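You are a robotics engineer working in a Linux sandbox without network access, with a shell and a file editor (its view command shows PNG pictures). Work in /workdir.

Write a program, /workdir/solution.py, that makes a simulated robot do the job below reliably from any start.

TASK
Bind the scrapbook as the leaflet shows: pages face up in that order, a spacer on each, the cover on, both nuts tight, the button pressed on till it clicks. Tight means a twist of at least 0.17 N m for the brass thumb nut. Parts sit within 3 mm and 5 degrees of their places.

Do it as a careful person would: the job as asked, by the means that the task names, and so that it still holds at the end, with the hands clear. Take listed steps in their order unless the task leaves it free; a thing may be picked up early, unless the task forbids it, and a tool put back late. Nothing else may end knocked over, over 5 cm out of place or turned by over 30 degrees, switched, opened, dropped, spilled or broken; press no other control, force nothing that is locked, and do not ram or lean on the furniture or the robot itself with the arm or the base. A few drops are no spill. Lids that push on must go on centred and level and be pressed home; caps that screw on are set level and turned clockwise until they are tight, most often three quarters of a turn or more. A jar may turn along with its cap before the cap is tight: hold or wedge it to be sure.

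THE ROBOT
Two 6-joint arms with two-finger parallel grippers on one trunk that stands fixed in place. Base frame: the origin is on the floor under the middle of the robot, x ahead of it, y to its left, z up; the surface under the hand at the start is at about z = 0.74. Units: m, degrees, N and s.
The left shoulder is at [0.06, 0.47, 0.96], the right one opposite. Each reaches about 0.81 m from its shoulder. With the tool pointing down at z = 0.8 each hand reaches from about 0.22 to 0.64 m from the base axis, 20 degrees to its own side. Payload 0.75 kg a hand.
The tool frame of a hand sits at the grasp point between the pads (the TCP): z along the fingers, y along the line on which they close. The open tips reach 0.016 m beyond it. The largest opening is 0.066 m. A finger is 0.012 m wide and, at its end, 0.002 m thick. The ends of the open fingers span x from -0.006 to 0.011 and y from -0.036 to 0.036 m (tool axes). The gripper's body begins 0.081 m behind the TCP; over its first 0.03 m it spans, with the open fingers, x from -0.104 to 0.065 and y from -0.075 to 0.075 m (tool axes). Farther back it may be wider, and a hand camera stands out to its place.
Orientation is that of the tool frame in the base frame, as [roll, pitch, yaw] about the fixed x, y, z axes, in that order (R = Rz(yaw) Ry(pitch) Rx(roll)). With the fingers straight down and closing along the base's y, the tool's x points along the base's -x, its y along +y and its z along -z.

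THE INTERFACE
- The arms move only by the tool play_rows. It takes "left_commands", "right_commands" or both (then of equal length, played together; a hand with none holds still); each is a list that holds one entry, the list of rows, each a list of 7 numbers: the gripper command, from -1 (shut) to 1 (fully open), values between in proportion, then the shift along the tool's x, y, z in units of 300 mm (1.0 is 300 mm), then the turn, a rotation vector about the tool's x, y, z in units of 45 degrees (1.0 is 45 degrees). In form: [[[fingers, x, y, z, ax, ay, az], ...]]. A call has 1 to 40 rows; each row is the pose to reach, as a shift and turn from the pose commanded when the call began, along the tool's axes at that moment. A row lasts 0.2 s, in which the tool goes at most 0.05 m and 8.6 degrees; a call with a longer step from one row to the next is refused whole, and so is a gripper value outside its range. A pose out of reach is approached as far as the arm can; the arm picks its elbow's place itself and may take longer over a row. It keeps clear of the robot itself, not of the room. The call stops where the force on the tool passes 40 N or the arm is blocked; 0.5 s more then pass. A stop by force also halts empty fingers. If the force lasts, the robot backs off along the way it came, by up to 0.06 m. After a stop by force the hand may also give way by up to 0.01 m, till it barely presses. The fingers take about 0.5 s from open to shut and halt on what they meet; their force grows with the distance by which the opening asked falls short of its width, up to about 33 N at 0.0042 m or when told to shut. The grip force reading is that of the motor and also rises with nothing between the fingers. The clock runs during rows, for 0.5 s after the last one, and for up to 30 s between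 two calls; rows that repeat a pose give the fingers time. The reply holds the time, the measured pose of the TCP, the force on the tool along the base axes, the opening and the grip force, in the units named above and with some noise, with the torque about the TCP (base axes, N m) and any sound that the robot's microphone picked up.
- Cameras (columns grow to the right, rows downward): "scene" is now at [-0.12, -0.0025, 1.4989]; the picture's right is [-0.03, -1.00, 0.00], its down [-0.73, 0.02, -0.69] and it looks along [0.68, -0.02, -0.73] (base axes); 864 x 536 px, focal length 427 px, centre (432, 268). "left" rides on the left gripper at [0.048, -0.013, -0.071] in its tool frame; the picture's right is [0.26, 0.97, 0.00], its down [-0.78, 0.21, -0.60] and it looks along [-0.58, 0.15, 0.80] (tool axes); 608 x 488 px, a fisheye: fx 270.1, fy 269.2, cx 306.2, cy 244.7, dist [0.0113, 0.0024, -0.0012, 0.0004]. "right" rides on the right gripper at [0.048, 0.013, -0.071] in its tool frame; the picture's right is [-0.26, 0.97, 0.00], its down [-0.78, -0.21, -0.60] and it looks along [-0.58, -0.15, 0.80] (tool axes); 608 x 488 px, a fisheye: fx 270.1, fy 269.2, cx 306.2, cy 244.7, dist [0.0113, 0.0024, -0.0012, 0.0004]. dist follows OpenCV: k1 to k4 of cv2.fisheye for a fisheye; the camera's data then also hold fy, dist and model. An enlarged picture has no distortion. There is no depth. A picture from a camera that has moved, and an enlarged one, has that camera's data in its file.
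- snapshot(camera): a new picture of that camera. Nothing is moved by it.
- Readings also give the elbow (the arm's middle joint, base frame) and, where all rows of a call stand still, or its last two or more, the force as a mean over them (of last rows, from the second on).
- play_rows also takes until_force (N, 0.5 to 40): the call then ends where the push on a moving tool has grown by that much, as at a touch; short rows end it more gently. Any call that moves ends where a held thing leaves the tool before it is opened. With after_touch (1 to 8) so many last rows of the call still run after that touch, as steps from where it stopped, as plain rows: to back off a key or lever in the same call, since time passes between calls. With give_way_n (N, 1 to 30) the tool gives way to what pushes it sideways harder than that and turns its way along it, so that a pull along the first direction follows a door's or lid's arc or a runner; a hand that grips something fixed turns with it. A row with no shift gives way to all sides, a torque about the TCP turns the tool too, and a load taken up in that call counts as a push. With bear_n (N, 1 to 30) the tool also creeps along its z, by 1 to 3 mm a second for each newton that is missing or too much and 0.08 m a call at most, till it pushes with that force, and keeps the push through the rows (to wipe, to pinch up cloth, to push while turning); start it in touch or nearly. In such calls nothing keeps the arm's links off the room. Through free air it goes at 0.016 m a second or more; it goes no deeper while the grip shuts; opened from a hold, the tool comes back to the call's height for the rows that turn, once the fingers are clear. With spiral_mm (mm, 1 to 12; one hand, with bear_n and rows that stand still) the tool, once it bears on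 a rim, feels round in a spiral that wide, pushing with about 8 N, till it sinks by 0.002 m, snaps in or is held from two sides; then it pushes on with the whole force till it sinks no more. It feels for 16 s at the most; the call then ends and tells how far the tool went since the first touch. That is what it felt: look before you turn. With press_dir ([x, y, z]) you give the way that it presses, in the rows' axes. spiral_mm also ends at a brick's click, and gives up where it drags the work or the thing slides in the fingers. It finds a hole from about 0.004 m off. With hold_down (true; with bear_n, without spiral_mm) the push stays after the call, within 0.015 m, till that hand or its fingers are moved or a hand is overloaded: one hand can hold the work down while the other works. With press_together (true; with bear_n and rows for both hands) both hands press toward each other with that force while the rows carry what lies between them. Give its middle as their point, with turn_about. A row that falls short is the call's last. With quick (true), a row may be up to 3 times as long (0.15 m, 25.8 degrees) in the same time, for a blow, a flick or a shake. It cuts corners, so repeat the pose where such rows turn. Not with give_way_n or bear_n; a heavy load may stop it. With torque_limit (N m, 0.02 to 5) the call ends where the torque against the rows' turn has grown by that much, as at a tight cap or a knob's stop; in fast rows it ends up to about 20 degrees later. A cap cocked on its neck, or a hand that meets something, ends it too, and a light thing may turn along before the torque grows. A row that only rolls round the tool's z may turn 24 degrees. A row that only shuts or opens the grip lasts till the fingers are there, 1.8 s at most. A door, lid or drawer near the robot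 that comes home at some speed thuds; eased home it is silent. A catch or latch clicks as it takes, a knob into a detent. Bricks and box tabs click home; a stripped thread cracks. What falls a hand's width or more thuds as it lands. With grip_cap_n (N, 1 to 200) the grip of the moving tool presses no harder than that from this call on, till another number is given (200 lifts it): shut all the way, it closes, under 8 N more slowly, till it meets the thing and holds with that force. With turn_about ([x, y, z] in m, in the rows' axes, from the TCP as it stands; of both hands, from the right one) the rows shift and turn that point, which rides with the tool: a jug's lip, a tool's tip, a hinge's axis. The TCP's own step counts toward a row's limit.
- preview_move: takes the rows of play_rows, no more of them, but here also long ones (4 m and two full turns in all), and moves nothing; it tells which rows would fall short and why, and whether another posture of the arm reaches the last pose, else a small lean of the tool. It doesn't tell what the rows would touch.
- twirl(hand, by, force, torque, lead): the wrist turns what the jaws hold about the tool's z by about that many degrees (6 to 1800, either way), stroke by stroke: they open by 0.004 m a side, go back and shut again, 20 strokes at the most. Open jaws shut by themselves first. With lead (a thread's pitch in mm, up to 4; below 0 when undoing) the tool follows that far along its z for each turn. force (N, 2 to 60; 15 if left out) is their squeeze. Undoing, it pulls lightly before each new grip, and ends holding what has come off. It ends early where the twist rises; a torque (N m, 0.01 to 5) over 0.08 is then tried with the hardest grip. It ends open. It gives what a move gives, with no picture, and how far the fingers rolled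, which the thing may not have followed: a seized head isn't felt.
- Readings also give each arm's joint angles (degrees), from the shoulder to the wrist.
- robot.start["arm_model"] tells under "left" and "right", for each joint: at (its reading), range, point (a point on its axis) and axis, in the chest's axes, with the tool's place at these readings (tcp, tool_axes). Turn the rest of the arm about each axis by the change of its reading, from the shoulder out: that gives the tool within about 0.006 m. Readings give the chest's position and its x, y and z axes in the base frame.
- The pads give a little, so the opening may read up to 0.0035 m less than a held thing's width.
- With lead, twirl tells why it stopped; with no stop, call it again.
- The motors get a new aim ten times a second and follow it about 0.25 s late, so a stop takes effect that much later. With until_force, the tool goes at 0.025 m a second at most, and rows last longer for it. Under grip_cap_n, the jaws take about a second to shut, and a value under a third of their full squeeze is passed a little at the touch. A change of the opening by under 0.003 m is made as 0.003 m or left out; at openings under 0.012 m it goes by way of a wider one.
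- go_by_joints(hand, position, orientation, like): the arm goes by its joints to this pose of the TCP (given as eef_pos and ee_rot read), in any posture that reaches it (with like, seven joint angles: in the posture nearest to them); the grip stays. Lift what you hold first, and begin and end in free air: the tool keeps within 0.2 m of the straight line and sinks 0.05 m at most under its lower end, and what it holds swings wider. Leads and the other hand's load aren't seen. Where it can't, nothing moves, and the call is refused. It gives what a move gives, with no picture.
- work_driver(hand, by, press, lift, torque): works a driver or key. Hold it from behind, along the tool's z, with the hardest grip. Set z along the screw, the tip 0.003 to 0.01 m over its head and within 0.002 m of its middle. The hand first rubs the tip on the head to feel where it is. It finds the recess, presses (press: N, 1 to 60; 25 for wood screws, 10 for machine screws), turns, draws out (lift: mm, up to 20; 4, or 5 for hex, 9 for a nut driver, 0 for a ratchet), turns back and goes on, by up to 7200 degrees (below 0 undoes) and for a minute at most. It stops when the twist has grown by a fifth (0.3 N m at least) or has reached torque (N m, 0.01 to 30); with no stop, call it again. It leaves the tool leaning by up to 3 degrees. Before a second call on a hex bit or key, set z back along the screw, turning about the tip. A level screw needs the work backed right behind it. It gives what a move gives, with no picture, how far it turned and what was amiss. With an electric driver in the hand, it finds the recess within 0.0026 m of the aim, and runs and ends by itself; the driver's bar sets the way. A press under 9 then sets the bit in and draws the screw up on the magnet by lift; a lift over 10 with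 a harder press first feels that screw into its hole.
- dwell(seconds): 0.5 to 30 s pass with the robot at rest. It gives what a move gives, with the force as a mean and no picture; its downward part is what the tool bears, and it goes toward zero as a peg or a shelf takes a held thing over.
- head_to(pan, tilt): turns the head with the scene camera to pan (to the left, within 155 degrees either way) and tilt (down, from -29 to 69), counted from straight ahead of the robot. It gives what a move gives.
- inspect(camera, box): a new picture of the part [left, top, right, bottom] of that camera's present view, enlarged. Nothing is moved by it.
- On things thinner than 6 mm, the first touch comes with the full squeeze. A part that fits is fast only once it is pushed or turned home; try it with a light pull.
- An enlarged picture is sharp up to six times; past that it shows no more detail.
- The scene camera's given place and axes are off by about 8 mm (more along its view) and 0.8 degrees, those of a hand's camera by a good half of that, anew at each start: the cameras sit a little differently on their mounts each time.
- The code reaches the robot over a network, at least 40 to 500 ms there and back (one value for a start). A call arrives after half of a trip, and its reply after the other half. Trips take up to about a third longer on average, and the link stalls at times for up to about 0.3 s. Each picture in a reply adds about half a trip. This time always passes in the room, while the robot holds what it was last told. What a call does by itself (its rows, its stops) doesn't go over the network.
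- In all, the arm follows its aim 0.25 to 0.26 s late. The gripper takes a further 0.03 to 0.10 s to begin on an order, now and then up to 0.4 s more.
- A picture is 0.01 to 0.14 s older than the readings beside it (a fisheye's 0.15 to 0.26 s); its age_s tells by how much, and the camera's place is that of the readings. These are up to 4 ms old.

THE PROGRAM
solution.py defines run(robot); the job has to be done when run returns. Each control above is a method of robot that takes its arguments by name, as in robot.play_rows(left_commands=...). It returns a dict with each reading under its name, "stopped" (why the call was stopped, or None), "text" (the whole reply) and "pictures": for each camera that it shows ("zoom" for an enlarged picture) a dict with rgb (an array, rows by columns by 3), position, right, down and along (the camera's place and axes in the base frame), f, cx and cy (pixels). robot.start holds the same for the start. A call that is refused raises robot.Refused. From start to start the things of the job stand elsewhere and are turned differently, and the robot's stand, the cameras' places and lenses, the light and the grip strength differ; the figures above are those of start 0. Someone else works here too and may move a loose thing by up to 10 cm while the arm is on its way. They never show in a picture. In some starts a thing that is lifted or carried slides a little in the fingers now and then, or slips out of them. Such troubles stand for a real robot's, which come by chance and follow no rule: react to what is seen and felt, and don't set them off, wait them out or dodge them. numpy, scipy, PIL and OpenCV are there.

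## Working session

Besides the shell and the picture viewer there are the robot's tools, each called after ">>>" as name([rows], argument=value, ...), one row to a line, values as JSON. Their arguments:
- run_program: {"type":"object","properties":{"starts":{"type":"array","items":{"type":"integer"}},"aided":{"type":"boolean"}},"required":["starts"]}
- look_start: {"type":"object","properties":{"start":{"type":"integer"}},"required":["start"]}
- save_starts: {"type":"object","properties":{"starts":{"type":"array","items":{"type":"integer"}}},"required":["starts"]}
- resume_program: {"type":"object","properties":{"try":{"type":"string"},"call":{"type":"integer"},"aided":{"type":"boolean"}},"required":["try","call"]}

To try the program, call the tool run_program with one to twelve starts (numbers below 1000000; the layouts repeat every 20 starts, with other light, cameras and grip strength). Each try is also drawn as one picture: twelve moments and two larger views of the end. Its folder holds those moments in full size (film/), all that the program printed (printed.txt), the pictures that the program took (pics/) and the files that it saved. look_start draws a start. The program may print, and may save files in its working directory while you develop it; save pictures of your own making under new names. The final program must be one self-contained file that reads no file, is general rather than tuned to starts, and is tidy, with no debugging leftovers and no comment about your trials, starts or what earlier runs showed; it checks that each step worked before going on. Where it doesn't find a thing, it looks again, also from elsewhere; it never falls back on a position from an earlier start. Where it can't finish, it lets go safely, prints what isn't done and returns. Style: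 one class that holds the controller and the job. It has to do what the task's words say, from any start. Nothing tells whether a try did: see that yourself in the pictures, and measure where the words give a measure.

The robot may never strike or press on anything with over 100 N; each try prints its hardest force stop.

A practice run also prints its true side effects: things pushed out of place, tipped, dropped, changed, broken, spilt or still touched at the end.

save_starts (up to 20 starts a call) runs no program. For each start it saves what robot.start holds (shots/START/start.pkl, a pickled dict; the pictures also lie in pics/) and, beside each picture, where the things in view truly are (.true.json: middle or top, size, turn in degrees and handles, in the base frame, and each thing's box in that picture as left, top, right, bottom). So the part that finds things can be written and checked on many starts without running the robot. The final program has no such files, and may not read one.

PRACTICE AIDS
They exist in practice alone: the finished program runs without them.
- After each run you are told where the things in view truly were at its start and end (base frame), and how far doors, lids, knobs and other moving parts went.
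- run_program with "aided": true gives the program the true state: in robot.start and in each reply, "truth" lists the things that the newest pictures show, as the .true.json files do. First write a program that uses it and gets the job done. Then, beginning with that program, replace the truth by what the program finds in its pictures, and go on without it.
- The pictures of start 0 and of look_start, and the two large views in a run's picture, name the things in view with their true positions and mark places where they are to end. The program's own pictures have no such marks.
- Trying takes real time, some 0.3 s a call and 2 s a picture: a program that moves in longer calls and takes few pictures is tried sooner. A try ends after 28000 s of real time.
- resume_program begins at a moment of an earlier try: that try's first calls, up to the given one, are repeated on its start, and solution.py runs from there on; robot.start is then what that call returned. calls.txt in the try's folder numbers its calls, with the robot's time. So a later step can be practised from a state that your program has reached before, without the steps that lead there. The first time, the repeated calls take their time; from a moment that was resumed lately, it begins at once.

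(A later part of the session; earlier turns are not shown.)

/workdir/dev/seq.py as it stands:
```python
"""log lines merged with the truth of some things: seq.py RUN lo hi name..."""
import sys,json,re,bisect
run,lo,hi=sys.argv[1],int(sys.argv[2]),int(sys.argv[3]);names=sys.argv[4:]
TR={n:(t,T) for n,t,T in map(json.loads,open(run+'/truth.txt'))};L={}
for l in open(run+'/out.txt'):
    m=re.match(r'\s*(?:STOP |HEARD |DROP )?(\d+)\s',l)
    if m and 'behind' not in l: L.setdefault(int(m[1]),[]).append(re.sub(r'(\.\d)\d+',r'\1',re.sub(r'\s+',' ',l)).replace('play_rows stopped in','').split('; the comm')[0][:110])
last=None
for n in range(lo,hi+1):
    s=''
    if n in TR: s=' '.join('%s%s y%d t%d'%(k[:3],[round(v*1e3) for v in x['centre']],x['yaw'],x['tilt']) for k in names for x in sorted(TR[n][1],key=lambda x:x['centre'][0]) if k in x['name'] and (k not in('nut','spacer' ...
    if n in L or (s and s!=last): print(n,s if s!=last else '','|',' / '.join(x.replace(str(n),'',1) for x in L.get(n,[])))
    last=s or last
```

```bash
cd /workdir; for s in 101 103 104 108; do echo "=== $s"; grep -nE "STOP|EXC|LOST|SLID|missed|HEARD|survey|hop|DROP|will drop|checkpoint" runs/038_start$s/out.txt | cut -c1-170 | tail -42; done
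```

```text
=== 101
51:checkpoint book 133 t 266.6
56:will drop green
58:DROP 149 row 0 of 9
60:150   LOST green [521.7 142.  859.2]
61:153 survey t 299 [459.7 156.6] -1.1 gr0 re1 bl1 ye1 pi1 co1 sp5 nu2 bu1 
64:checkpoint s04 157 t 330.2
69:will drop spacer
71:DROP 170 row 1 of 9
73:171   LOST spacer [507.6 215.  852.2]
74:174 survey t 355 [459.7 156.6] -1.1 gr0 re1 bl1 ye1 pi1 co1 sp5 nu2 bu1 
87:210 survey t 411 [459.7 156.6] -1.1 gr0 re1 bl1 ye1 pi1 co1 sp3 nu2 bu1 
88:checkpoint s12 210 t 411.1
102:250 survey t 492 [459.7 156.6] -1.1 gr0 re1 bl1 ye1 pi1 co1 sp3 nu2 bu1 
106:262   SLID red sh 0.67 n 58 at [521.2 153.1 872. ] d [ 3.3 -3.   8.4] [-0.6 -1.6 -1. ]
108:268   SLID red sh 0.98 n 86 at [517.2 158.1 830.8] d [-2.9  3.5 -7.6] [1.  0.2 0.2]
112:  STOP 282 play_rows stopped in row 3 (left hand): the held thing left the tool; the commanded pose is now the measured one
115:282   LOST red [527.1 143.4 832.1]
116:285 survey t 566 [459.7 156.5] -1.1 gr0 re1 bl1 ye1 pi1 co1 sp3 nu2 bu1 
129:324 survey t 642 [459.7 156.7] -1.1 gr0 re1 bl1 ye1 pi1 co1 sp3 nu2 bu1 
142:368 survey t 723 [459.7 156.5] -1.1 gr0 re0 bl1 ye1 pi1 co1 sp4 nu2 bu1 
143:checkpoint s15 368 t 723.3
157:403 survey t 797 [459.7 156.6] -1.1 gr0 re0 bl1 ye1 pi1 co1 sp3 nu2 bu1 
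158:checkpoint s23 403 t 797.3
172:446 survey t 883 [459.7 156.6] -1.1 gr0 re0 bl0 ye1 pi1 co1 sp3 nu2 bu1 
173:checkpoint s26 446 t 882.6
177:454 survey t 918 [459.7 156.6] -1.1 gr0 re0 bl0 ye1 pi1 co1 sp3 nu2 bu1 
180:461 survey t 934 [459.7 156.5] -1.1 gr0 re0 bl0 ye1 pi1 co1 sp3 nu2 bu1 
184:461   hop spacer right [ 383.6 -118.7  755. ] [336.5 -11.2 755. ]
202:522 survey t 1034 [459.7 156.5] -1.1 gr0 re0 bl0 ye1 pi1 co1 sp3 nu2 bu1 
206:522   hop spacer right [ 383.1 -172.9  755. ] [336.5 -11.2 755. ]
223:580 survey t 1136 [459.7 156.6] -1.1 gr0 re0 bl0 ye1 pi1 co1 sp2 nu2 bu1 
224:checkpoint s34 580 t 1136.5
229:580   hop yellow right [532.4 -42.2 762.2] [347.6  48.7 754. ]
238:will drop yellow
239:DROP 614 row 0 of 16
240:614   LOST yellow [508.4 144.6 889.5]
241:617 survey t 1223 [459.7 156.6] -1.1 gr0 re0 bl0 ye1 pi1 co1 sp2 nu2 bu1 
254:652 survey t 1274 [459.7 156.5] -1.1 gr0 re0 bl0 ye1 pi1 co1 sp1 nu2 bu1 
267:685 survey t 1339 [459.7 156.6] -1.1 gr0 re0 bl0 ye1 pi1 co1 sp0 nu2 bu1 
280:729 survey t 1418 [459.6 156.6] -1.1 gr0 re0 bl0 ye1 pi1 co1 sp1 nu2 bu1 
281:EXC 729 the yellow page does not stay on the posts
282:checkpoint end 729 t 1418.3
=== 103
1:6 survey t 4 [493.2  21.1] -0.3 gr1 re1 bl1 ye1 pi1 co1 sp5 nu2 bu1 
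3:checkpoint begin 7 t 4.4
7:checkpoint cal 45 t 96.6
13:45   hop spacer right [ 358. -384.  755.] [372.9 -38.2 755. ]
21:65   hop spacer right [ 439.2 -407.6  755. ] [ 381.5 -278.2  755. ]
26:checkpoint gathered 85 t 167.6
36:110 survey t 214 [454.   18.8] 0.1 gr1 re1 bl1 ye1 pi1 co1 sp5 nu2 bu1 
39:  STOP 119 play_rows stopped in row 5 (right hand): the arm was blocked (hand on something outside); the commanded pose is now the measured one
49:131 survey t 262 [454.5 158.8] 0.1 gr1 re1 bl1 ye1 pi1 co1 sp5 nu2 bu1 
55:checkpoint book 141 t 296.3
68:checkpoint s04 176 t 347.8
81:checkpoint s12 208 t 396.3
94:checkpoint s15 245 t 448.9
107:checkpoint s23 285 t 509.4
112:will drop blue
113:DROP 297 row 16 of 24
114:297   LOST blue [515.3 150.2 890.9]
115:301 survey t 535 [454.5 158.9] 0.1 gr0 re0 bl1 ye1 pi1 co1 sp3 nu2 bu1 
127:checkpoint s26 335 t 600.8
132:will drop spacer
137:DROP 354 row 0 of 8
139:354   LOST spacer [511.1 217.8 838.9]
140:358 survey t 632 [454.5 158.8] 0.1 gr0 re0 bl0 ye1 pi1 co1 sp3 nu2 bu1 
144:358   hop spacer right [ 385.2 -114.7  755. ] [334.8 -11.4 755. ]
161:422 survey t 748 [454.5 158.7] 0.1 gr0 re0 bl0 ye1 pi1 co1 sp2 nu2 bu1 
162:checkpoint s34 422 t 748.3
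167:422   hop yellow right [530.2 -33.9 762. ] [344.7  48.5 754. ]
175:456 survey t 828 [454.5 158.8] 0.1 gr0 re0 bl0 ye1 pi1 co1 sp2 nu2 bu1 
188:499 survey t 898 [454.6 158.8] 0.1 gr0 re0 bl0 ye1 pi1 co1 sp1 nu2 bu1 
201:537 survey t 973 [454.6 158.8] 0.1 gr0 re0 bl0 ye1 pi1 co1 sp1 nu2 bu1 
214:579 survey t 1058 [454.6 158.7] 0.1 gr0 re0 bl0 ye1 pi1 co1 sp1 nu2 bu1 
215:EXC 579 the yellow page does not stay on the posts
216:checkpoint end 579 t 1057.9
=== 104
12:44   hop spacer right [ 427.3 -438.3  755. ] [361.9 -19.6 755. ]
17:checkpoint gathered 64 t 140.8
25:86 survey t 185 [449.2 -17.9] 0.2 gr1 re1 bl1 ye1 pi1 co1 sp5 nu2 bu1 
35:105 survey t 243 [449.7 158.9] 0.2 gr1 re1 bl1 ye1 pi1 co1 sp5 nu2 bu1 
41:checkpoint book 115 t 272.5
46:will drop green
48:DROP 128 row 3 of 11
50:129   LOST green [513.4 148.8 858.3]
51:132 survey t 299 [449.7 158.9] 0.2 gr1 re1 bl1 ye1 pi1 co1 sp5 nu2 bu1 
63:checkpoint s04 165 t 362.8
76:checkpoint s12 199 t 408.4
89:checkpoint s15 233 t 455.9
94:will drop spacer
96:DROP 250 row 4 of 12
98:251   LOST spacer [513.8 218.3 850.9]
99:254 survey t 492 [449.7 158.9] 0.2 gr0 re0 bl1 ye1 pi1 co1 sp4 nu2 bu1 
111:checkpoint s23 286 t 559.5
124:checkpoint s26 320 t 606.9
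137:checkpoint s34 351 t 650.5
142:351   hop yellow right [525.1 -34.4 763.4] [370.2  -1.4 754. ]
150:will drop yellow
152:DROP 385 row 4 of 12
154:386   LOST yellow [501.1 144.8 855.6]
155:389 survey t 720 [449.7 158.9] 0.2 gr0 re0 bl0 ye0 pi1 co1 sp2 nu2 bu1 
158:checkpoint s37 393 t 744.2
163:393   hop spacer right [ 380.5 -169.7  755. ] [330.2  -1.5 755. ]
179:checkpoint s45 443 t 825.0
192:checkpoint s48 471 t 861.8
198:471   hop nut left [418.6 225.  764. ] [328.9 418.5 764. ]
206:495 survey t 898 [449.7 158.9] 0.2 gr0 re0 bl0 ye0 pi0 co1 sp1 nu2 bu1 
210:497 survey t 898 [449.7 158.9] 0.2 gr0 re0 bl0 ye0 pi0 co1 sp1 nu2 bu1 
214:499 survey t 898 [449.7 158.9] 0.2 gr0 re0 bl0 ye0 pi0 co1 sp1 nu2 bu1 
218:501 survey t 898 [449.7 158.9] 0.2 gr0 re0 bl0 ye0 pi0 co1 sp1 nu2 bu1 
222:503 survey t 898 [449.7 158.9] 0.2 gr0 re0 bl0 ye0 pi0 co1 sp1 nu2 bu1 
226:505 survey t 898 [449.7 158.9] 0.2 gr0 re0 bl0 ye0 pi0 co1 sp1 nu2 bu1 
230:507 survey t 898 [449.7 158.8] 0.2 gr0 re0 bl0 ye0 pi0 co1 sp1 nu2 bu1 
234:509 survey t 898 [449.7 158.9] 0.2 gr0 re0 bl0 ye0 pi0 co1 sp1 nu2 bu1 
238:511 survey t 898 [449.7 158.9] 0.2 gr0 re0 bl0 ye0 pi0 co1 sp1 nu2 bu1 
242:513 survey t 898 [449.7 158.9] 0.2 gr0 re0 bl0 ye0 pi0 co1 sp1 nu2 bu1 
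246:515 survey t 898 [449.7 158.9] 0.2 gr0 re0 bl0 ye0 pi0 co1 sp1 nu2 bu1 
247:EXC 515 the spacer could not be picked up
248:checkpoint end 515 t 898.2
=== 108
1:6 survey t 5 [438.   14.9] -0.8 gr1 re1 bl1 ye1 pi1 co1 sp5 nu2 bu1 
3:checkpoint begin 7 t 4.7
7:checkpoint cal 45 t 102.5
12:45   hop spacer right [ 376.5 -410.4  755. ] [317.1 -53.5 755. ]
17:checkpoint gathered 65 t 139.6
27:85 survey t 176 [441.9 161.7] -0.6 gr1 re1 bl1 ye1 pi1 co1 sp5 nu2 bu1 
33:checkpoint book 95 t 197.7
38:will drop green
40:DROP 109 row 0 of 8
42:110   LOST green [508.7 151.4 858.1]
43:114 survey t 229 [441.9 161.7] -0.6 gr1 re1 bl1 ye1 pi1 co1 sp5 nu2 bu1 
55:checkpoint s04 149 t 290.9
68:checkpoint s12 180 t 340.4
73:  STOP 192 play_rows stopped in row 11 (left hand): the held thing left the tool; the commanded pose is now the measured one
75:193   LOST red [511.3 149.6 887.9]
76:197 survey t 366 [441.9 161.7] -0.6 gr0 re1 bl1 ye1 pi1 co1 sp4 nu2 bu1 
80:200 survey t 366 [441.9 161.7] -0.6 gr0 re1 bl1 ye1 pi1 co1 sp4 nu2 bu1 
84:203 survey t 366 [441.9 161.7] -0.6 gr0 re1 bl1 ye1 pi1 co1 sp4 nu2 bu1 
88:206 survey t 366 [441.9 161.7] -0.6 gr0 re1 bl1 ye1 pi1 co1 sp4 nu2 bu1 
92:209 survey t 366 [441.9 161.7] -0.6 gr0 re1 bl1 ye1 pi1 co1 sp4 nu2 bu1 
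96:212 survey t 366 [441.9 161.7] -0.6 gr0 re1 bl1 ye1 pi1 co1 sp4 nu2 bu1 
100:215 survey t 366 [441.9 161.7] -0.6 gr0 re1 bl1 ye1 pi1 co1 sp4 nu2 bu1 
104:218 survey t 366 [441.9 161.7] -0.6 gr0 re1 bl1 ye1 pi1 co1 sp4 nu2 bu1 
108:221 survey t 366 [441.9 161.7] -0.6 gr0 re1 bl1 ye1 pi1 co1 sp4 nu2 bu1 
112:224 survey t 366 [441.9 161.7] -0.6 gr0 re1 bl1 ye1 pi1 co1 sp4 nu2 bu1 
116:227 survey t 366 [441.9 161.8] -0.6 gr0 re1 bl1 ye1 pi1 co1 sp4 nu2 bu1 
120:230 survey t 366 [441.9 161.7] -0.6 gr0 re1 bl1 ye1 pi1 co1 sp4 nu2 bu1 
124:233 survey t 366 [441.9 161.7] -0.6 gr0 re1 bl1 ye1 pi1 co1 sp4 nu2 bu1 
125:EXC 233 the red page could not be picked up
126:checkpoint end 233 t 365.8
```

```bash
cd /workdir; sed -n 200,339p src/15_find.py; cat src/00_geom.py | sed -n 1,158p
```

```text
    for yaw in (patch.yaw, patch.yaw + np.pi / 2):
        for tilt in np.vstack([(0, 0), circle(20, 6), circle(42, 10)]) * DEG:
            start = pose(middle, (*tilt, 0)) @ flat((0, 0, 0), yaw)
            result = least_squares(misses, np.zeros(6), method='lm', ftol=1e-3, args=(start,))
            results.append((result.cost, start @ step(spread * result.x)))
    poses = []
    for _, at in sorted(results, key=lambda result: result[0]):
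        if all(min(at[:3, 2] @ other[:3, 2], abs(at[:3, 0] @ other[:3, 0])) < 0.98 for other in poses):
            poses.append(at)
    return poses[:8]


def fit_sheet(view, name, patch, surfaces):
    """A sheet on that patch. It lies flat on risers or on the stack unless another pose fits clearly better."""
    def best(guesses, spread, tries):
        fits = [fit(view, MODELS[name], at, spread(at), tries) for guess in guesses for at in (guess, guess @ flat((0, 0, 0), np.pi))]
        for found in fits:
            possible = tilt_of(found.at) < 65 * DEG and corners_of((found.at, SHEET))[:, 2].min() > TABLE_TOP - 0.01
            found.share = possible * (found.share + framing(view, name, found.at)) / 2
        return max(fits, key=lambda found: found.share)

    def loosely(at):
        return with_depth(spread_of(2, 2, 6, 3), view, at, 15)
    middle, raised = np.r_[patch.middle, PLAN_HEIGHT], RISER + SHEET[2]
    middle = moved_to_height(view, middle, ground_at(view, middle, raised, surfaces) + raised)
    level = best([flat(middle, patch.yaw)], lambda at: spread_of(4, 2, 1.5, 3), 40)
    if level.share > 0.9:
        return level
    free = best([level.at, *poses_covering(view, patch)], loosely, 100)
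    free = max(free, best([free.at], loosely, 100), key=lambda found: found.share)
    free.share -= 0.06
    return max(level, free, key=lambda found: found.share)


def find_sheets(view, plan, surfaces):
    fits = [fit_sheet(view, name, patch, surfaces) for name in SHEETS for patch in tinted_patches(plan, name, 4000, 24000, 3, 6)]
    poses = distinct(fits, 0.55, apart=0.04)
    return {name: [at for at in poses if has_colour(view, name, at)] for name in SHEETS}


def holes_in(plan):
    """Middles of the small round spots of a plan that are much darker than what lies round them."""
    bright = cv2.GaussianBlur(plan.max(axis=2), (0, 0), 0.8)
    around = cv2.morphologyEx(bright, cv2.MORPH_CLOSE, disc(7))
    found = []
    for darkness in (0.3, 0.45, 0.6):
        for patch in patches(bright < darkness * around, 8, 110):
            if patch.elongation < 2.2 and all(np.linalg.norm(patch.middle - other) > 0.004 for other in found):
                found.append(patch.middle)
    return found


def tint_share(view, points, name):
    return tinted(colours_at(view, points)[None], TINTS[name]).mean()


def over(frame, size, point, margin=0.0):
    """Whether the point lies over or under the oblong of that size, widened by the margin."""
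    return (np.abs(carry(inverse(frame), point)[..., :2]) < np.array(size[:2]) / 2 + margin).all(axis=-1)


def ground_at(view, point, height, surfaces):
    """The height of the top surface (a pose and a size) on which a thing that high may lie if it is seen at the point."""
    return max((frame[2, 3] for frame, size in surfaces if over(frame, size, moved_to_height(view, point, frame[2, 3] + height))),
               default=TABLE_TOP)


def spacer_between(view, holes, height, rise, roll):
    """The spacer whose holes are seen there, if they are about that high, one by rise above the other; else None."""
    one, other = (moved_to_height(view, hole, height + up * rise / 2) for hole, up in zip(holes, (1, -1)))
    span = one - other
    face = flat((one + other) / 2, np.arctan2(span[1], span[0])) @ pose(turn=(0, -rise / 0.06, 0)) @ pose(turn=(roll, 0, 0))
    if abs(np.linalg.norm(span) - 2 * HOLE_OFFSET) > 0.005 or face[:3, 2] @ (view.frame[:3, 3] - face[:3, 3]) < 0.2:
        return None
    return face @ pose((0, 0, -SPACER[2] / 2))


def find_spacers(view, holes, surfaces):
    """The spacers, found by their pairs of holes: flat, tipped over the board's edge, rolled or on edge."""
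    fits = []
    for pair in [(one, other) for index, one in enumerate(holes) for other in holes[:index]]:
        strip = pair[0] + np.linspace(0.15, 0.85, 15)[:, None] * (pair[1] - pair[0])
        if abs(np.linalg.norm(pair[0] - pair[1]) - 2 * HOLE_OFFSET) > 0.016 or tint_share(view, strip, 'spacer') < 0.7:
            continue
        ways = [(ground_at(view, strip[7], SPACER[2], surfaces) + SPACER[2], 0, 0, spread_of(1.5, 0.3, 1, 2))]
        ways += [(BOARD_TOP + 0.006, rise, 0, spread_of(2, 2, 4, 2)) for rise in (-0.01, 0.01)]
        ways += [(BOARD_TOP + 0.002, 0, roll * DEG, spread_of(2, 2, 8, 2)) for roll in (0, 35, -35, 90, -90)]
        found = Record(share=0.0)
        for height, rise, roll, spread in ways:
            guess = spacer_between(view, pair, height, rise, roll)
            if guess is not None and found.share < 0.9:
                other = fit(view, MODELS['spacer'], guess, spread)
                found = other if other.share > found.share + 0.04 else found
        if found.share > 0 and fit(view, SPACER_HOLES, found.at, spread_of(0.3, 0.3, 0.1, 0.1)).share > 0.5:
            fits.append(found)
    return distinct(fits, 0.6)


def lying(kind, axis, tilt):
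    """The pose of a round part that touches level ground when tilted about that axis."""
    diameter, height = NUT if kind == 'nut' else BUTTON
    return pose((0, 0, diameter / 2 * abs(np.sin(tilt)) + height * max(0, np.cos(tilt))), np.multiply(axis, tilt))


def find_round(view, plan, holes, kind, surfaces):
    """The nuts or the button: upright or else upside down, on the side or slanting."""
    fits = []
    for patch in tinted_patches(plan, kind, 250, 1200, 1, 4):
        middle = np.r_[patch.middle, PLAN_HEIGHT]
        ground, found = ground_at(view, middle, 0.006, surfaces), Record(share=0.0)
        holed = any(np.linalg.norm(middle - hole) < 0.01 for hole in holes)
        ways = [(0, 0)] * (holed == (kind == 'nut')) + [(180, 0)] * holed
        ways += [(tilt, yaw) for tilt in (90, 30, 150) for yaw in range(0, 360, 30 if tilt == 90 else 60)]
        for tilt, yaw in ways:
            if patch.elongation < 1.9 and (found.share < 0.8 or tilt == 180):
                guess = flat((0, 0, ground), yaw * DEG) @ lying(kind, (1, 0, 0), tilt * DEG)
                centre = carry(guess, (0, 0, -0.006))
                guess = shifted(guess, *(moved_to_height(view, middle, centre[2]) - centre))
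                other = fit(view, MODELS[kind], guess, spread_of(2, 2, 10, 0) if tilt % 180 else spread_of(3, 0.5, 1, 0))
                if tilt == 180 and kind == 'nut':
                    other.share *= 1.2 * fit(view, COLLAR, other.at, spread_of(0.2, 0.2, 0.1, 0)).share
                if tilt % 180:
                    other.share = other.share * tint_share(view, carry(other.at, grid(0.012, 0.012) - (0, 0, 0.005)), kind) ** 0.5 - 0.15
                found = other if other.share > found.share else found
        fits.append(found)
    return distinct(fits, 0.55)


def find_parts(view, surfaces):
    """For each kind of part, the poses of those that are to be seen. Small ones may lie on the surfaces or on a sheet."""
    plan = plan_of(view, PLAN_HEIGHT)
    parts = find_sheets(view, plan, surfaces)
    sheets = [at for name in SHEETS for at in parts[name]]
    surfaces = surfaces + [(at, SHEET) for at in sheets if tilt_of(at) < 5 * DEG]
    punched = [moved_to_height(view, carry(at, (SPINE, y, 0)), PLAN_HEIGHT) for at in sheets for y in (-HOLE_OFFSET, HOLE_OFFSET)]
    holes = [np.r_[hole, PLAN_HEIGHT] for hole in holes_in(plan)]
    holes = [hole for hole in holes if all(np.linalg.norm(hole - other) > 0.005 for other in punched)]
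    parts |= {kind: find_round(view, plan, holes, kind, surfaces) for kind in ROUND}
    holes = [hole for hole in holes if not any(over(at, (NUT[0], NUT[0]), hole) for at in parts['nut'])]
    return parts | {'spacer': find_spacers(view, holes, surfaces)}
"""Binds the scrapbook: stacks pages and spacers on the posts, adds the cover, the nuts and the button."""
from itertools import permutations
from types import SimpleNamespace as Record

import cv2
import numpy as np
from scipy.optimize import least_squares
from scipy.spatial.transform import Rotation

HANDS = ('left', 'right')
JOINTS = [0, 1, 3, 4, 5, 6]
MM = 0.001
DEG = np.pi / 180
ROW = np.array([0.3] * 3 + [45 * DEG] * 3)

Unfinished = RuntimeError


# ---------------------------------------------------------------- poses

def pose(position=(0, 0, 0), turn=(0, 0, 0)):
    """4 x 4 pose from a position and a rotation vector or matrix."""
    out = np.eye(4)
    turn = np.asarray(turn, float)
    out[:3, :3] = turn if turn.ndim == 2 else cv2.Rodrigues(turn)[0]
    out[:3, 3] = position
    return out


def step(twist):
    return pose(twist[:3], twist[3:])


def twist_of(frame):
    skew = np.array([frame[2, 1] - frame[1, 2], frame[0, 2] - frame[2, 0], frame[1, 0] - frame[0, 1]]) / 2
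    sine, cosine = np.linalg.norm(skew), (np.trace(frame[:3, :3]) - 1) / 2
    if cosine < 0:
        return np.r_[frame[:3, 3], Rotation.from_matrix(frame[:3, :3]).as_rotvec()]
    return np.r_[frame[:3, 3], skew * (np.arctan2(sine, cosine) / sine if sine > 1e-12 else 1)]


def inverse(frame):
    return pose(-frame[:3, :3].T @ frame[:3, 3], frame[:3, :3].T)


def carry(frame, points):
    return np.asarray(points) @ frame[:3, :3].T + frame[:3, 3]


def shifted(frame, x=0.0, y=0.0, z=0.0):
    """The frame moved along the base axes."""
    return pose((x, y, z)) @ frame


def flat(position, yaw):
    return pose(position, (0, 0, yaw))


def yaw_of(frame):
    return np.arctan2(frame[1, 0] - frame[0, 1], frame[0, 0] + frame[1, 1])


def tilt_of(frame):
    return np.arccos(np.clip(frame[2, 2], -1, 1))


def wrapped(angle, period=2 * np.pi):
    return (angle + period / 2) % period - period / 2


def squared_up(axes):
    u, _, v = np.linalg.svd(np.array(axes, float))
    return u @ v


def hand_down(position, yaw=0.0, lean=0.0):
    """Tool pose with the fingers down, leaning so that they point towards the yaw."""
    return flat(position, yaw) @ pose(turn=(0, np.pi - lean, 0))


def between(start, end, part):
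    change = twist_of(inverse(start) @ end)
    return start @ step(change * part)


# ---------------------------------------------------------------- kinematics

def chain(arm, q):
    """Tool pose and Jacobian of the arm model at the joint angles q."""
    frame, axes, points = np.eye(4), [], []
    for axis, point, angle in zip(arm.axes, arm.points, q - arm.home):
        axes.append(frame[:3, :3] @ axis)
        points.append(carry(frame, point))
        turn = cv2.Rodrigues(axis * angle)[0]
        frame = frame @ pose(point - turn @ point, turn)
    tool = frame @ arm.tool
    axes = np.array(axes)
    return tool, np.vstack([np.cross(axes, tool[:3, 3] - np.array(points)).T, axes.T])


def solve(arm, goal, q):
    """Joint angles near q at which the arm model has the goal pose."""
    q = np.array(q)
    for _ in range(40):
        tool, jacobian = chain(arm, q)
        miss = np.r_[goal[:3, 3] - tool[:3, 3], twist_of(pose(turn=goal[:3, :3] @ tool[:3, :3].T))[3:]]
        if np.abs(miss).max() < 1e-5:
            break
        change = np.linalg.solve(jacobian.T @ jacobian + 1e-5 * np.eye(6), jacobian.T @ miss)
        q += change * min(1, 0.3 / np.abs(change).max())
    return q


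def true_tool(arm, q, errors=None):
    """Where the tool truly is at the readings q. The errors: joint offsets, base, camera mount."""
    errors = arm.errors if errors is None else errors
    return arm.base @ step(errors[6:12]) @ inverse(arm.base) @ chain(arm, q + errors[:6])[0]


def true_camera(arm, q, errors=None):
    errors = arm.errors if errors is None else errors
    return true_tool(arm, q, errors) @ arm.mount @ step(errors[12:18])


def readings_for(arm, goal, q):
    """The readings near q at which the tool truly has the goal pose."""
    nominal = arm.base @ inverse(step(arm.errors[6:12])) @ inverse(arm.base) @ goal
    return solve(arm, nominal, q + arm.errors[:6]) - arm.errors[:6]


def posture_for(arm, goal):
    """The readings, elbow up, at which the tool truly has the goal pose."""
    outward = goal[:2, 3] - arm.base[:2, 3]
    heading = np.arctan2(outward[1], outward[0]) - arm.heading
    q = arm.home + np.r_[heading * arm.axes[0, 2], 0, 0, 0, 0, 0]
    q[5] += yaw_of(inverse(chain(arm, q)[0]) @ goal) * np.sign(arm.axes[5] @ arm.tool[:3, 2])
    return wrapped(readings_for(arm, goal, q))


def camera_pose(picture):
    return pose(picture['position'], squared_up([picture['right'], picture['down'], picture['along']]).T)


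def read_pose(reply, hand):
    return pose(reply[hand + '_eef_pos'], Rotation.from_euler('xyz', reply[hand + '_ee_rot'], degrees=True).as_matrix())


def new_arm(start, hand):
    model, chest = start['arm_model'][hand], pose(start['chest position'], squared_up(start['chest axes']).T)
    axes = np.array(model['axis'])[JOINTS] @ chest[:3, :3].T
    points = carry(chest, np.array(model['point'])[JOINTS])
    tool = chest @ pose(model['tcp'], squared_up(model['tool_axes']).T)
    home = np.radians(model['at'])[JOINTS]
    return Record(hand=hand, side=1 if hand == 'left' else -1, axes=axes / np.linalg.norm(axes, axis=1)[:, None],
                  heading=np.arctan2(*(tool[:3, 3] - points[1])[1::-1]), points=points, tool=tool, home=home, base=pose(points[1]), q=home.copy(), lag=np.zeros(6),
                  limits=np.radians(model['range'])[JOINTS], errors=np.zeros(18), sightings=[], opening=OPEN, load=None,
                  covariance=np.diag(ERROR_SPREAD ** 2),
                  mount=inverse(tool) @ camera_pose(start['pictures'][hand]))
```

```bash
cd /workdir; python3 dev/seq.py runs/038_start101 250 372 red "back cover" spacer | cut -c1-230
```

```text
250 red[510, 172, 775] y-90 t5 |  survey t 492 [459.7 156.6] -1.1 gr0 re1 bl1 ye1 pi1 co1 sp3 nu2 bu1  /  choose red [1.2 1. inf] 
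251 red[510, 172, 775] y-90 t5 bac[511, 171, 788] y-90 t0 | 
254  |  sight red sh 0.9 n 97 at [519.7 157.4 772.8] d [-1.1 0.2 0.5] [-0.1 0.1 0. ] 
258  |  lowered l miss [-0.3 1.3 -0.5] [0.2 0.1 0.2] F [ 1. -1. 3.] gap 49.7 D 532 
259 red[511, 170, 774] y-90 t5 bac[511, 171, 788] y-90 t0 | 
260 red[504, 171, 782] y-91 t10 bac[505, 171, 794] y-90 t7 | 
261 red[510, 171, 864] y-91 t15 bac[510, 179, 790] y-90 t2 | 
262  |  SLID red sh 0.6 n 58 at [521.2 153.1 872. ] d [ 3.3 -3. 8.4] [-0.6 -1.6 -1. ] 
263 red[509, 174, 834] y-91 t0 bac[510, 179, 790] y-90 t2 | 
264 red[507, 172, 833] y-91 t0 bac[510, 179, 790] y-90 t2 | 
265 red[508, 174, 833] y-90 t1 bac[510, 179, 790] y-90 t2 | 
266 red[508, 173, 833] y-90 t1 bac[510, 179, 790] y-90 t2 |  settled l miss [-0.3 0.4 -0.5] [0.1 0.2 0.1] F [-0. -0. 6.] gap 39.7 D 530 
267 red[508, 172, 833] y-90 t1 bac[510, 179, 790] y-90 t2 | 
268  |  SLID red sh 0.9 n 86 at [517.2 158.1 830.8] d [-2.9 3.5 -7.6] [1. 0.2 0.2] 
269 red[509, 169, 836] y-91 t0 bac[510, 179, 790] y-90 t2 | 
270 red[509, 171, 836] y-90 t1 bac[510, 179, 790] y-90 t2 | 
271 red[512, 169, 840] y-90 t0 bac[510, 179, 790] y-90 t2 | 
272 red[511, 170, 839] y-90 t0 bac[510, 179, 790] y-90 t2 | 
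273 red[510, 169, 839] y-90 t0 bac[510, 179, 790] y-90 t2 |  settled l miss [0.5 0.2 0.9] [ 0.1 -0. -0.1] F [ 4. -2. 1.] gap 39.7 D 532 
275  |  held red sh 1.0 n 88 at [519.4 154.8 837.1] d [ 0. -0.1 -0. ] [ 0.1 -0.1 0. ] 
276 red[510, 170, 836] y-90 t0 bac[510, 179, 790] y-90 t2 | 
277 red[511, 169, 835] y-90 t0 bac[510, 179, 790] y-90 t2 | 
278 red[511, 169, 834] y-90 t0 bac[510, 179, 790] y-90 t2 | 
279 red[511, 169, 833] y-90 t1 bac[510, 179, 790] y-90 t2 |  at tips l miss [ -0.9 1. -11.1] [0.4 0.9 0. ] F [ 2. -4. 6.] gap 39.7 D 530 
280 red[512, 169, 832] y-90 t1 bac[510, 179, 790] y-90 t2 | 
281 red[512, 168, 829] y-90 t4 bac[511, 179, 790] y-90 t2 | 
282 red[521, 166, 775] y-90 t7 bac[511, 179, 790] y-90 t2 |  STOP   row 3 (left hand): the held thing left the tool /  threaded l miss [ 1.3 -0.7 5.9] [ 0. 0.7 -0.1] F [-0. 1. 3.] gap 0.0 D 526  /  LOST red [527.1 143.4 832.1] 
283 red[521, 166, 775] y-90 t7 | 
285  |  survey t 566 [459.7 156.5] -1.1 gr0 re1 bl1 ye1 pi1 co1 sp3 nu2 bu1  /  choose red [1.2 1.1 inf] 
286 red[521, 166, 775] y-90 t7 bac[511, 179, 790] y-90 t2 | 
290  |  sight red sh 0.9 n 98 at [530.3 151.3 773.4] d [-1.6 -0.3 1.1] [ 0.1 -0.1 0.1] 
294  |  lowered l miss [ 0.7 -0.8 0.7] [-0. 0.2 -0.1] F [0. 1. 4.] gap 55.9 D 547 
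295 red[520, 167, 775] y-90 t7 bac[510, 181, 790] y-90 t2 | 
296 red[514, 171, 784] y-91 t9 bac[510, 183, 790] y-90 t2 | 
297 red[509, 171, 858] y-90 t2 bac[510, 184, 790] y-90 t2 | 
298  |  held red sh 1.0 n 88 at [517.8 156.6 856.6] d [0. 0.2 0.5] [0.4 0.4 0.3] 
299 red[510, 171, 839] y-90 t0 bac[510, 184, 790] y-90 t2 | 
300 red[511, 170, 840] y-90 t0 bac[510, 184, 790] y-90 t2 |  settled l miss [ 0.1 -0. 0.1] [ 0.1 0.1 -0.2] F [ 1. -1. 2.] gap 39.7 D 526 
302  |  held red sh 1.0 n 88 at [519.7 155.3 837.9] d [-0.1 0. 0. ] [-0.1 -0. -0.1] 
303 red[510, 170, 834] y-90 t0 bac[510, 184, 790] y-90 t2 | 
304 red[511, 170, 833] y-90 t0 bac[510, 184, 790] y-90 t2 | 
305 red[511, 170, 831] y-90 t0 bac[510, 184, 790] y-90 t2 |  at tips l miss [ 0.1 0.3 -10.4] [ 0.1 -0.1 -0. ] F [0. 0. 2.] gap 39.7 D 526 
306 red[510, 170, 826] y-90 t0 bac[510, 184, 790] y-90 t2 | 
307 red[511, 169, 822] y-90 t0 bac[510, 184, 790] y-90 t2 | 
308 red[511, 170, 822] y-90 t0 bac[510, 184, 790] y-90 t2 | 
309 red[510, 170, 820] y-90 t0 bac[510, 184, 790] y-90 t2 |  threaded l miss [0.2 0.3 0.3] [ 0.1 0. -0.1] F [ 1. -0. 2.] gap 39.7 D 524 
310  |  held red sh 0.9 n 87 at [519.7 154.9 818.8] d [-0. 0. -0.1] [ 0. -0.1 -0. ] 
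311 red[511, 169, 807] y-90 t0 bac[510, 184, 790] y-90 t2 | 
312 red[511, 169, 791] y-90 t0 bac[510, 184, 790] y-90 t2 | 
313 red[512, 169, 782] y-90 t1 bac[510, 184, 790] y-90 t2 | 
314 red[513, 168, 775] y-90 t7 bac[510, 184, 790] y-90 t2 | 
315 red[514, 168, 774] y-89 t7 bac[510, 183, 790] y-90 t2 |  seated l miss [-3.9 1.7 -2.8] [0.2 1. 0.3] F [-0. -0. 14.] gap 39.7 D 520 
316 red[514, 171, 774] y-90 t7 bac[510, 187, 790] y-91 t2 | 
317 red[509, 174, 775] y-91 t7 bac[510, 187, 790] y-91 t2 | 
319  |  sight red sh 0.9 n 136 at [518.9 159.8 773.5] d [-1. 4.6 4.4] [ 6.6 -0.4 -0.8] 
321  |  sight red sh 0.8 n 141 at [518.4 159.4 773. ] d [-1.4 4.3 3.9] [ 6.4 -0.7 -0.6] 
322 red[509, 174, 775] y-91 t7 | 
324  |  survey t 642 [459.7 156.7] -1.1 gr0 re1 bl1 ye1 pi1 co1 sp3 nu2 bu1  /  choose red [1.2 1. inf] 
325 red[509, 174, 775] y-91 t7 bac[510, 187, 790] y-91 t2 | 
330  |  sight red sh 1.0 n 102 at [518.6 159.8 773.7] d [-1.1 0. 1. ] [-0.1 0.1 0.1] 
334  |  lowered l miss [-0.4 0.8 0.7] [-0.1 0.3 -0.1] F [ 2. -1. 3.] gap 49.7 D 534 
335 red[509, 173, 775] y-91 t7 bac[510, 187, 790] y-91 t2 | 
336 red[504, 177, 787] y-91 t8 bac[510, 190, 790] y-90 t2 | 
337 red[511, 170, 867] y-90 t1 bac[510, 192, 790] y-91 t2 | 
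338  |  held red sh 1.0 n 88 at [520.4 155.3 865.5] d [0.5 0.1 0.8] [-0. -0. 0.4] 
339 red[510, 170, 839] y-91 t0 bac[510, 192, 790] y-91 t2 |  settled l miss [-0.3 0.1 0.9] [ 0.1 -0.1 0.3] F [-0. -0. 2.] gap 39.7 D 529 
341  |  held red sh 0.9 n 83 at [519.8 155.1 837.1] d [0. 0. 0.] [0. 0. 0.] 
342 red[510, 170, 834] y-91 t0 bac[510, 192, 790] y-91 t2 | 
343 red[511, 170, 833] y-91 t0 bac[510, 192, 790] y-91 t2 | 
344 red[511, 170, 832] y-91 t0 bac[510, 192, 790] y-91 t2 |  at tips l miss [ -0.5 0.3 -10.8] [0.2 0.1 0.2] F [1. 0. 2.] gap 39.7 D 528 
345 red[510, 170, 826] y-91 t0 bac[510, 192, 790] y-91 t2 | 
346 red[511, 170, 823] y-91 t0 bac[510, 192, 790] y-91 t2 | 
347 red[511, 170, 819] y-90 t0 bac[510, 192, 790] y-91 t2 |  threaded l miss [-0.2 -0.2 1.8] [ 0. -0.1 0. ] F [ 0. -0. 2.] gap 39.7 D 526 
348  |  held red sh 1.0 n 88 at [520. 155.3 817.3] d [ 0. -0. -0.] [ 0. -0.1 0. ] 
349 red[511, 169, 807] y-90 t0 bac[510, 192, 790] y-91 t2 | 
350 red[511, 169, 792] y-90 t0 bac[510, 192, 790] y-91 t2 | 
351 red[512, 169, 776] y-90 t0 bac[510, 192, 790] y-91 t2 | 
352 red[512, 169, 774] y-90 t0 bac[510, 192, 790] y-91 t2 | 
354 red[512, 168, 773] y-90 t0 bac[510, 192, 790] y-91 t2 | 
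355 red[513, 168, 773] y-90 t0 bac[510, 192, 790] y-91 t2 | 
356 red[513, 168, 773] y-91 t1 bac[510, 192, 790] y-91 t2 | 
359 red[512, 168, 773] y-91 t1 bac[510, 192, 790] y-91 t2 |  seated l miss [-3. 1.8 -0.7] [0.3 1.5 0.8] F [ 7. -6. 10.] gap 39.7 D 519 
360 red[511, 173, 772] y-91 t2 bac[510, 192, 790] y-91 t2 | 
361 red[509, 174, 773] y-91 t2 bac[510, 193, 790] y-90 t2 | 
363  |  sight red sh 0.8 n 125 at [518.9 160. 772.6] d [-1. 4.8 3.5] [ 1.6 1.4 -0.2] 
365  |  sight red sh 0.8 n 140 at [517.4 160.2 773. ] d [-2.4 5.1 4. ] [ 1.7 0.8 -0.3] 
366 red[509, 174, 773] y-91 t2 | 
368  |  survey t 723 [459.7 156.5] -1.1 gr0 re0 bl1 ye1 pi1 co1 sp4 nu2 bu1  /  choose spacer [3.7 2.9 0.2 inf inf 0.2 inf inf 0.1 inf inf inf] 
369 red[509, 174, 773] y-91 t2 bac[510, 193, 790] y-90 t2 | 
```

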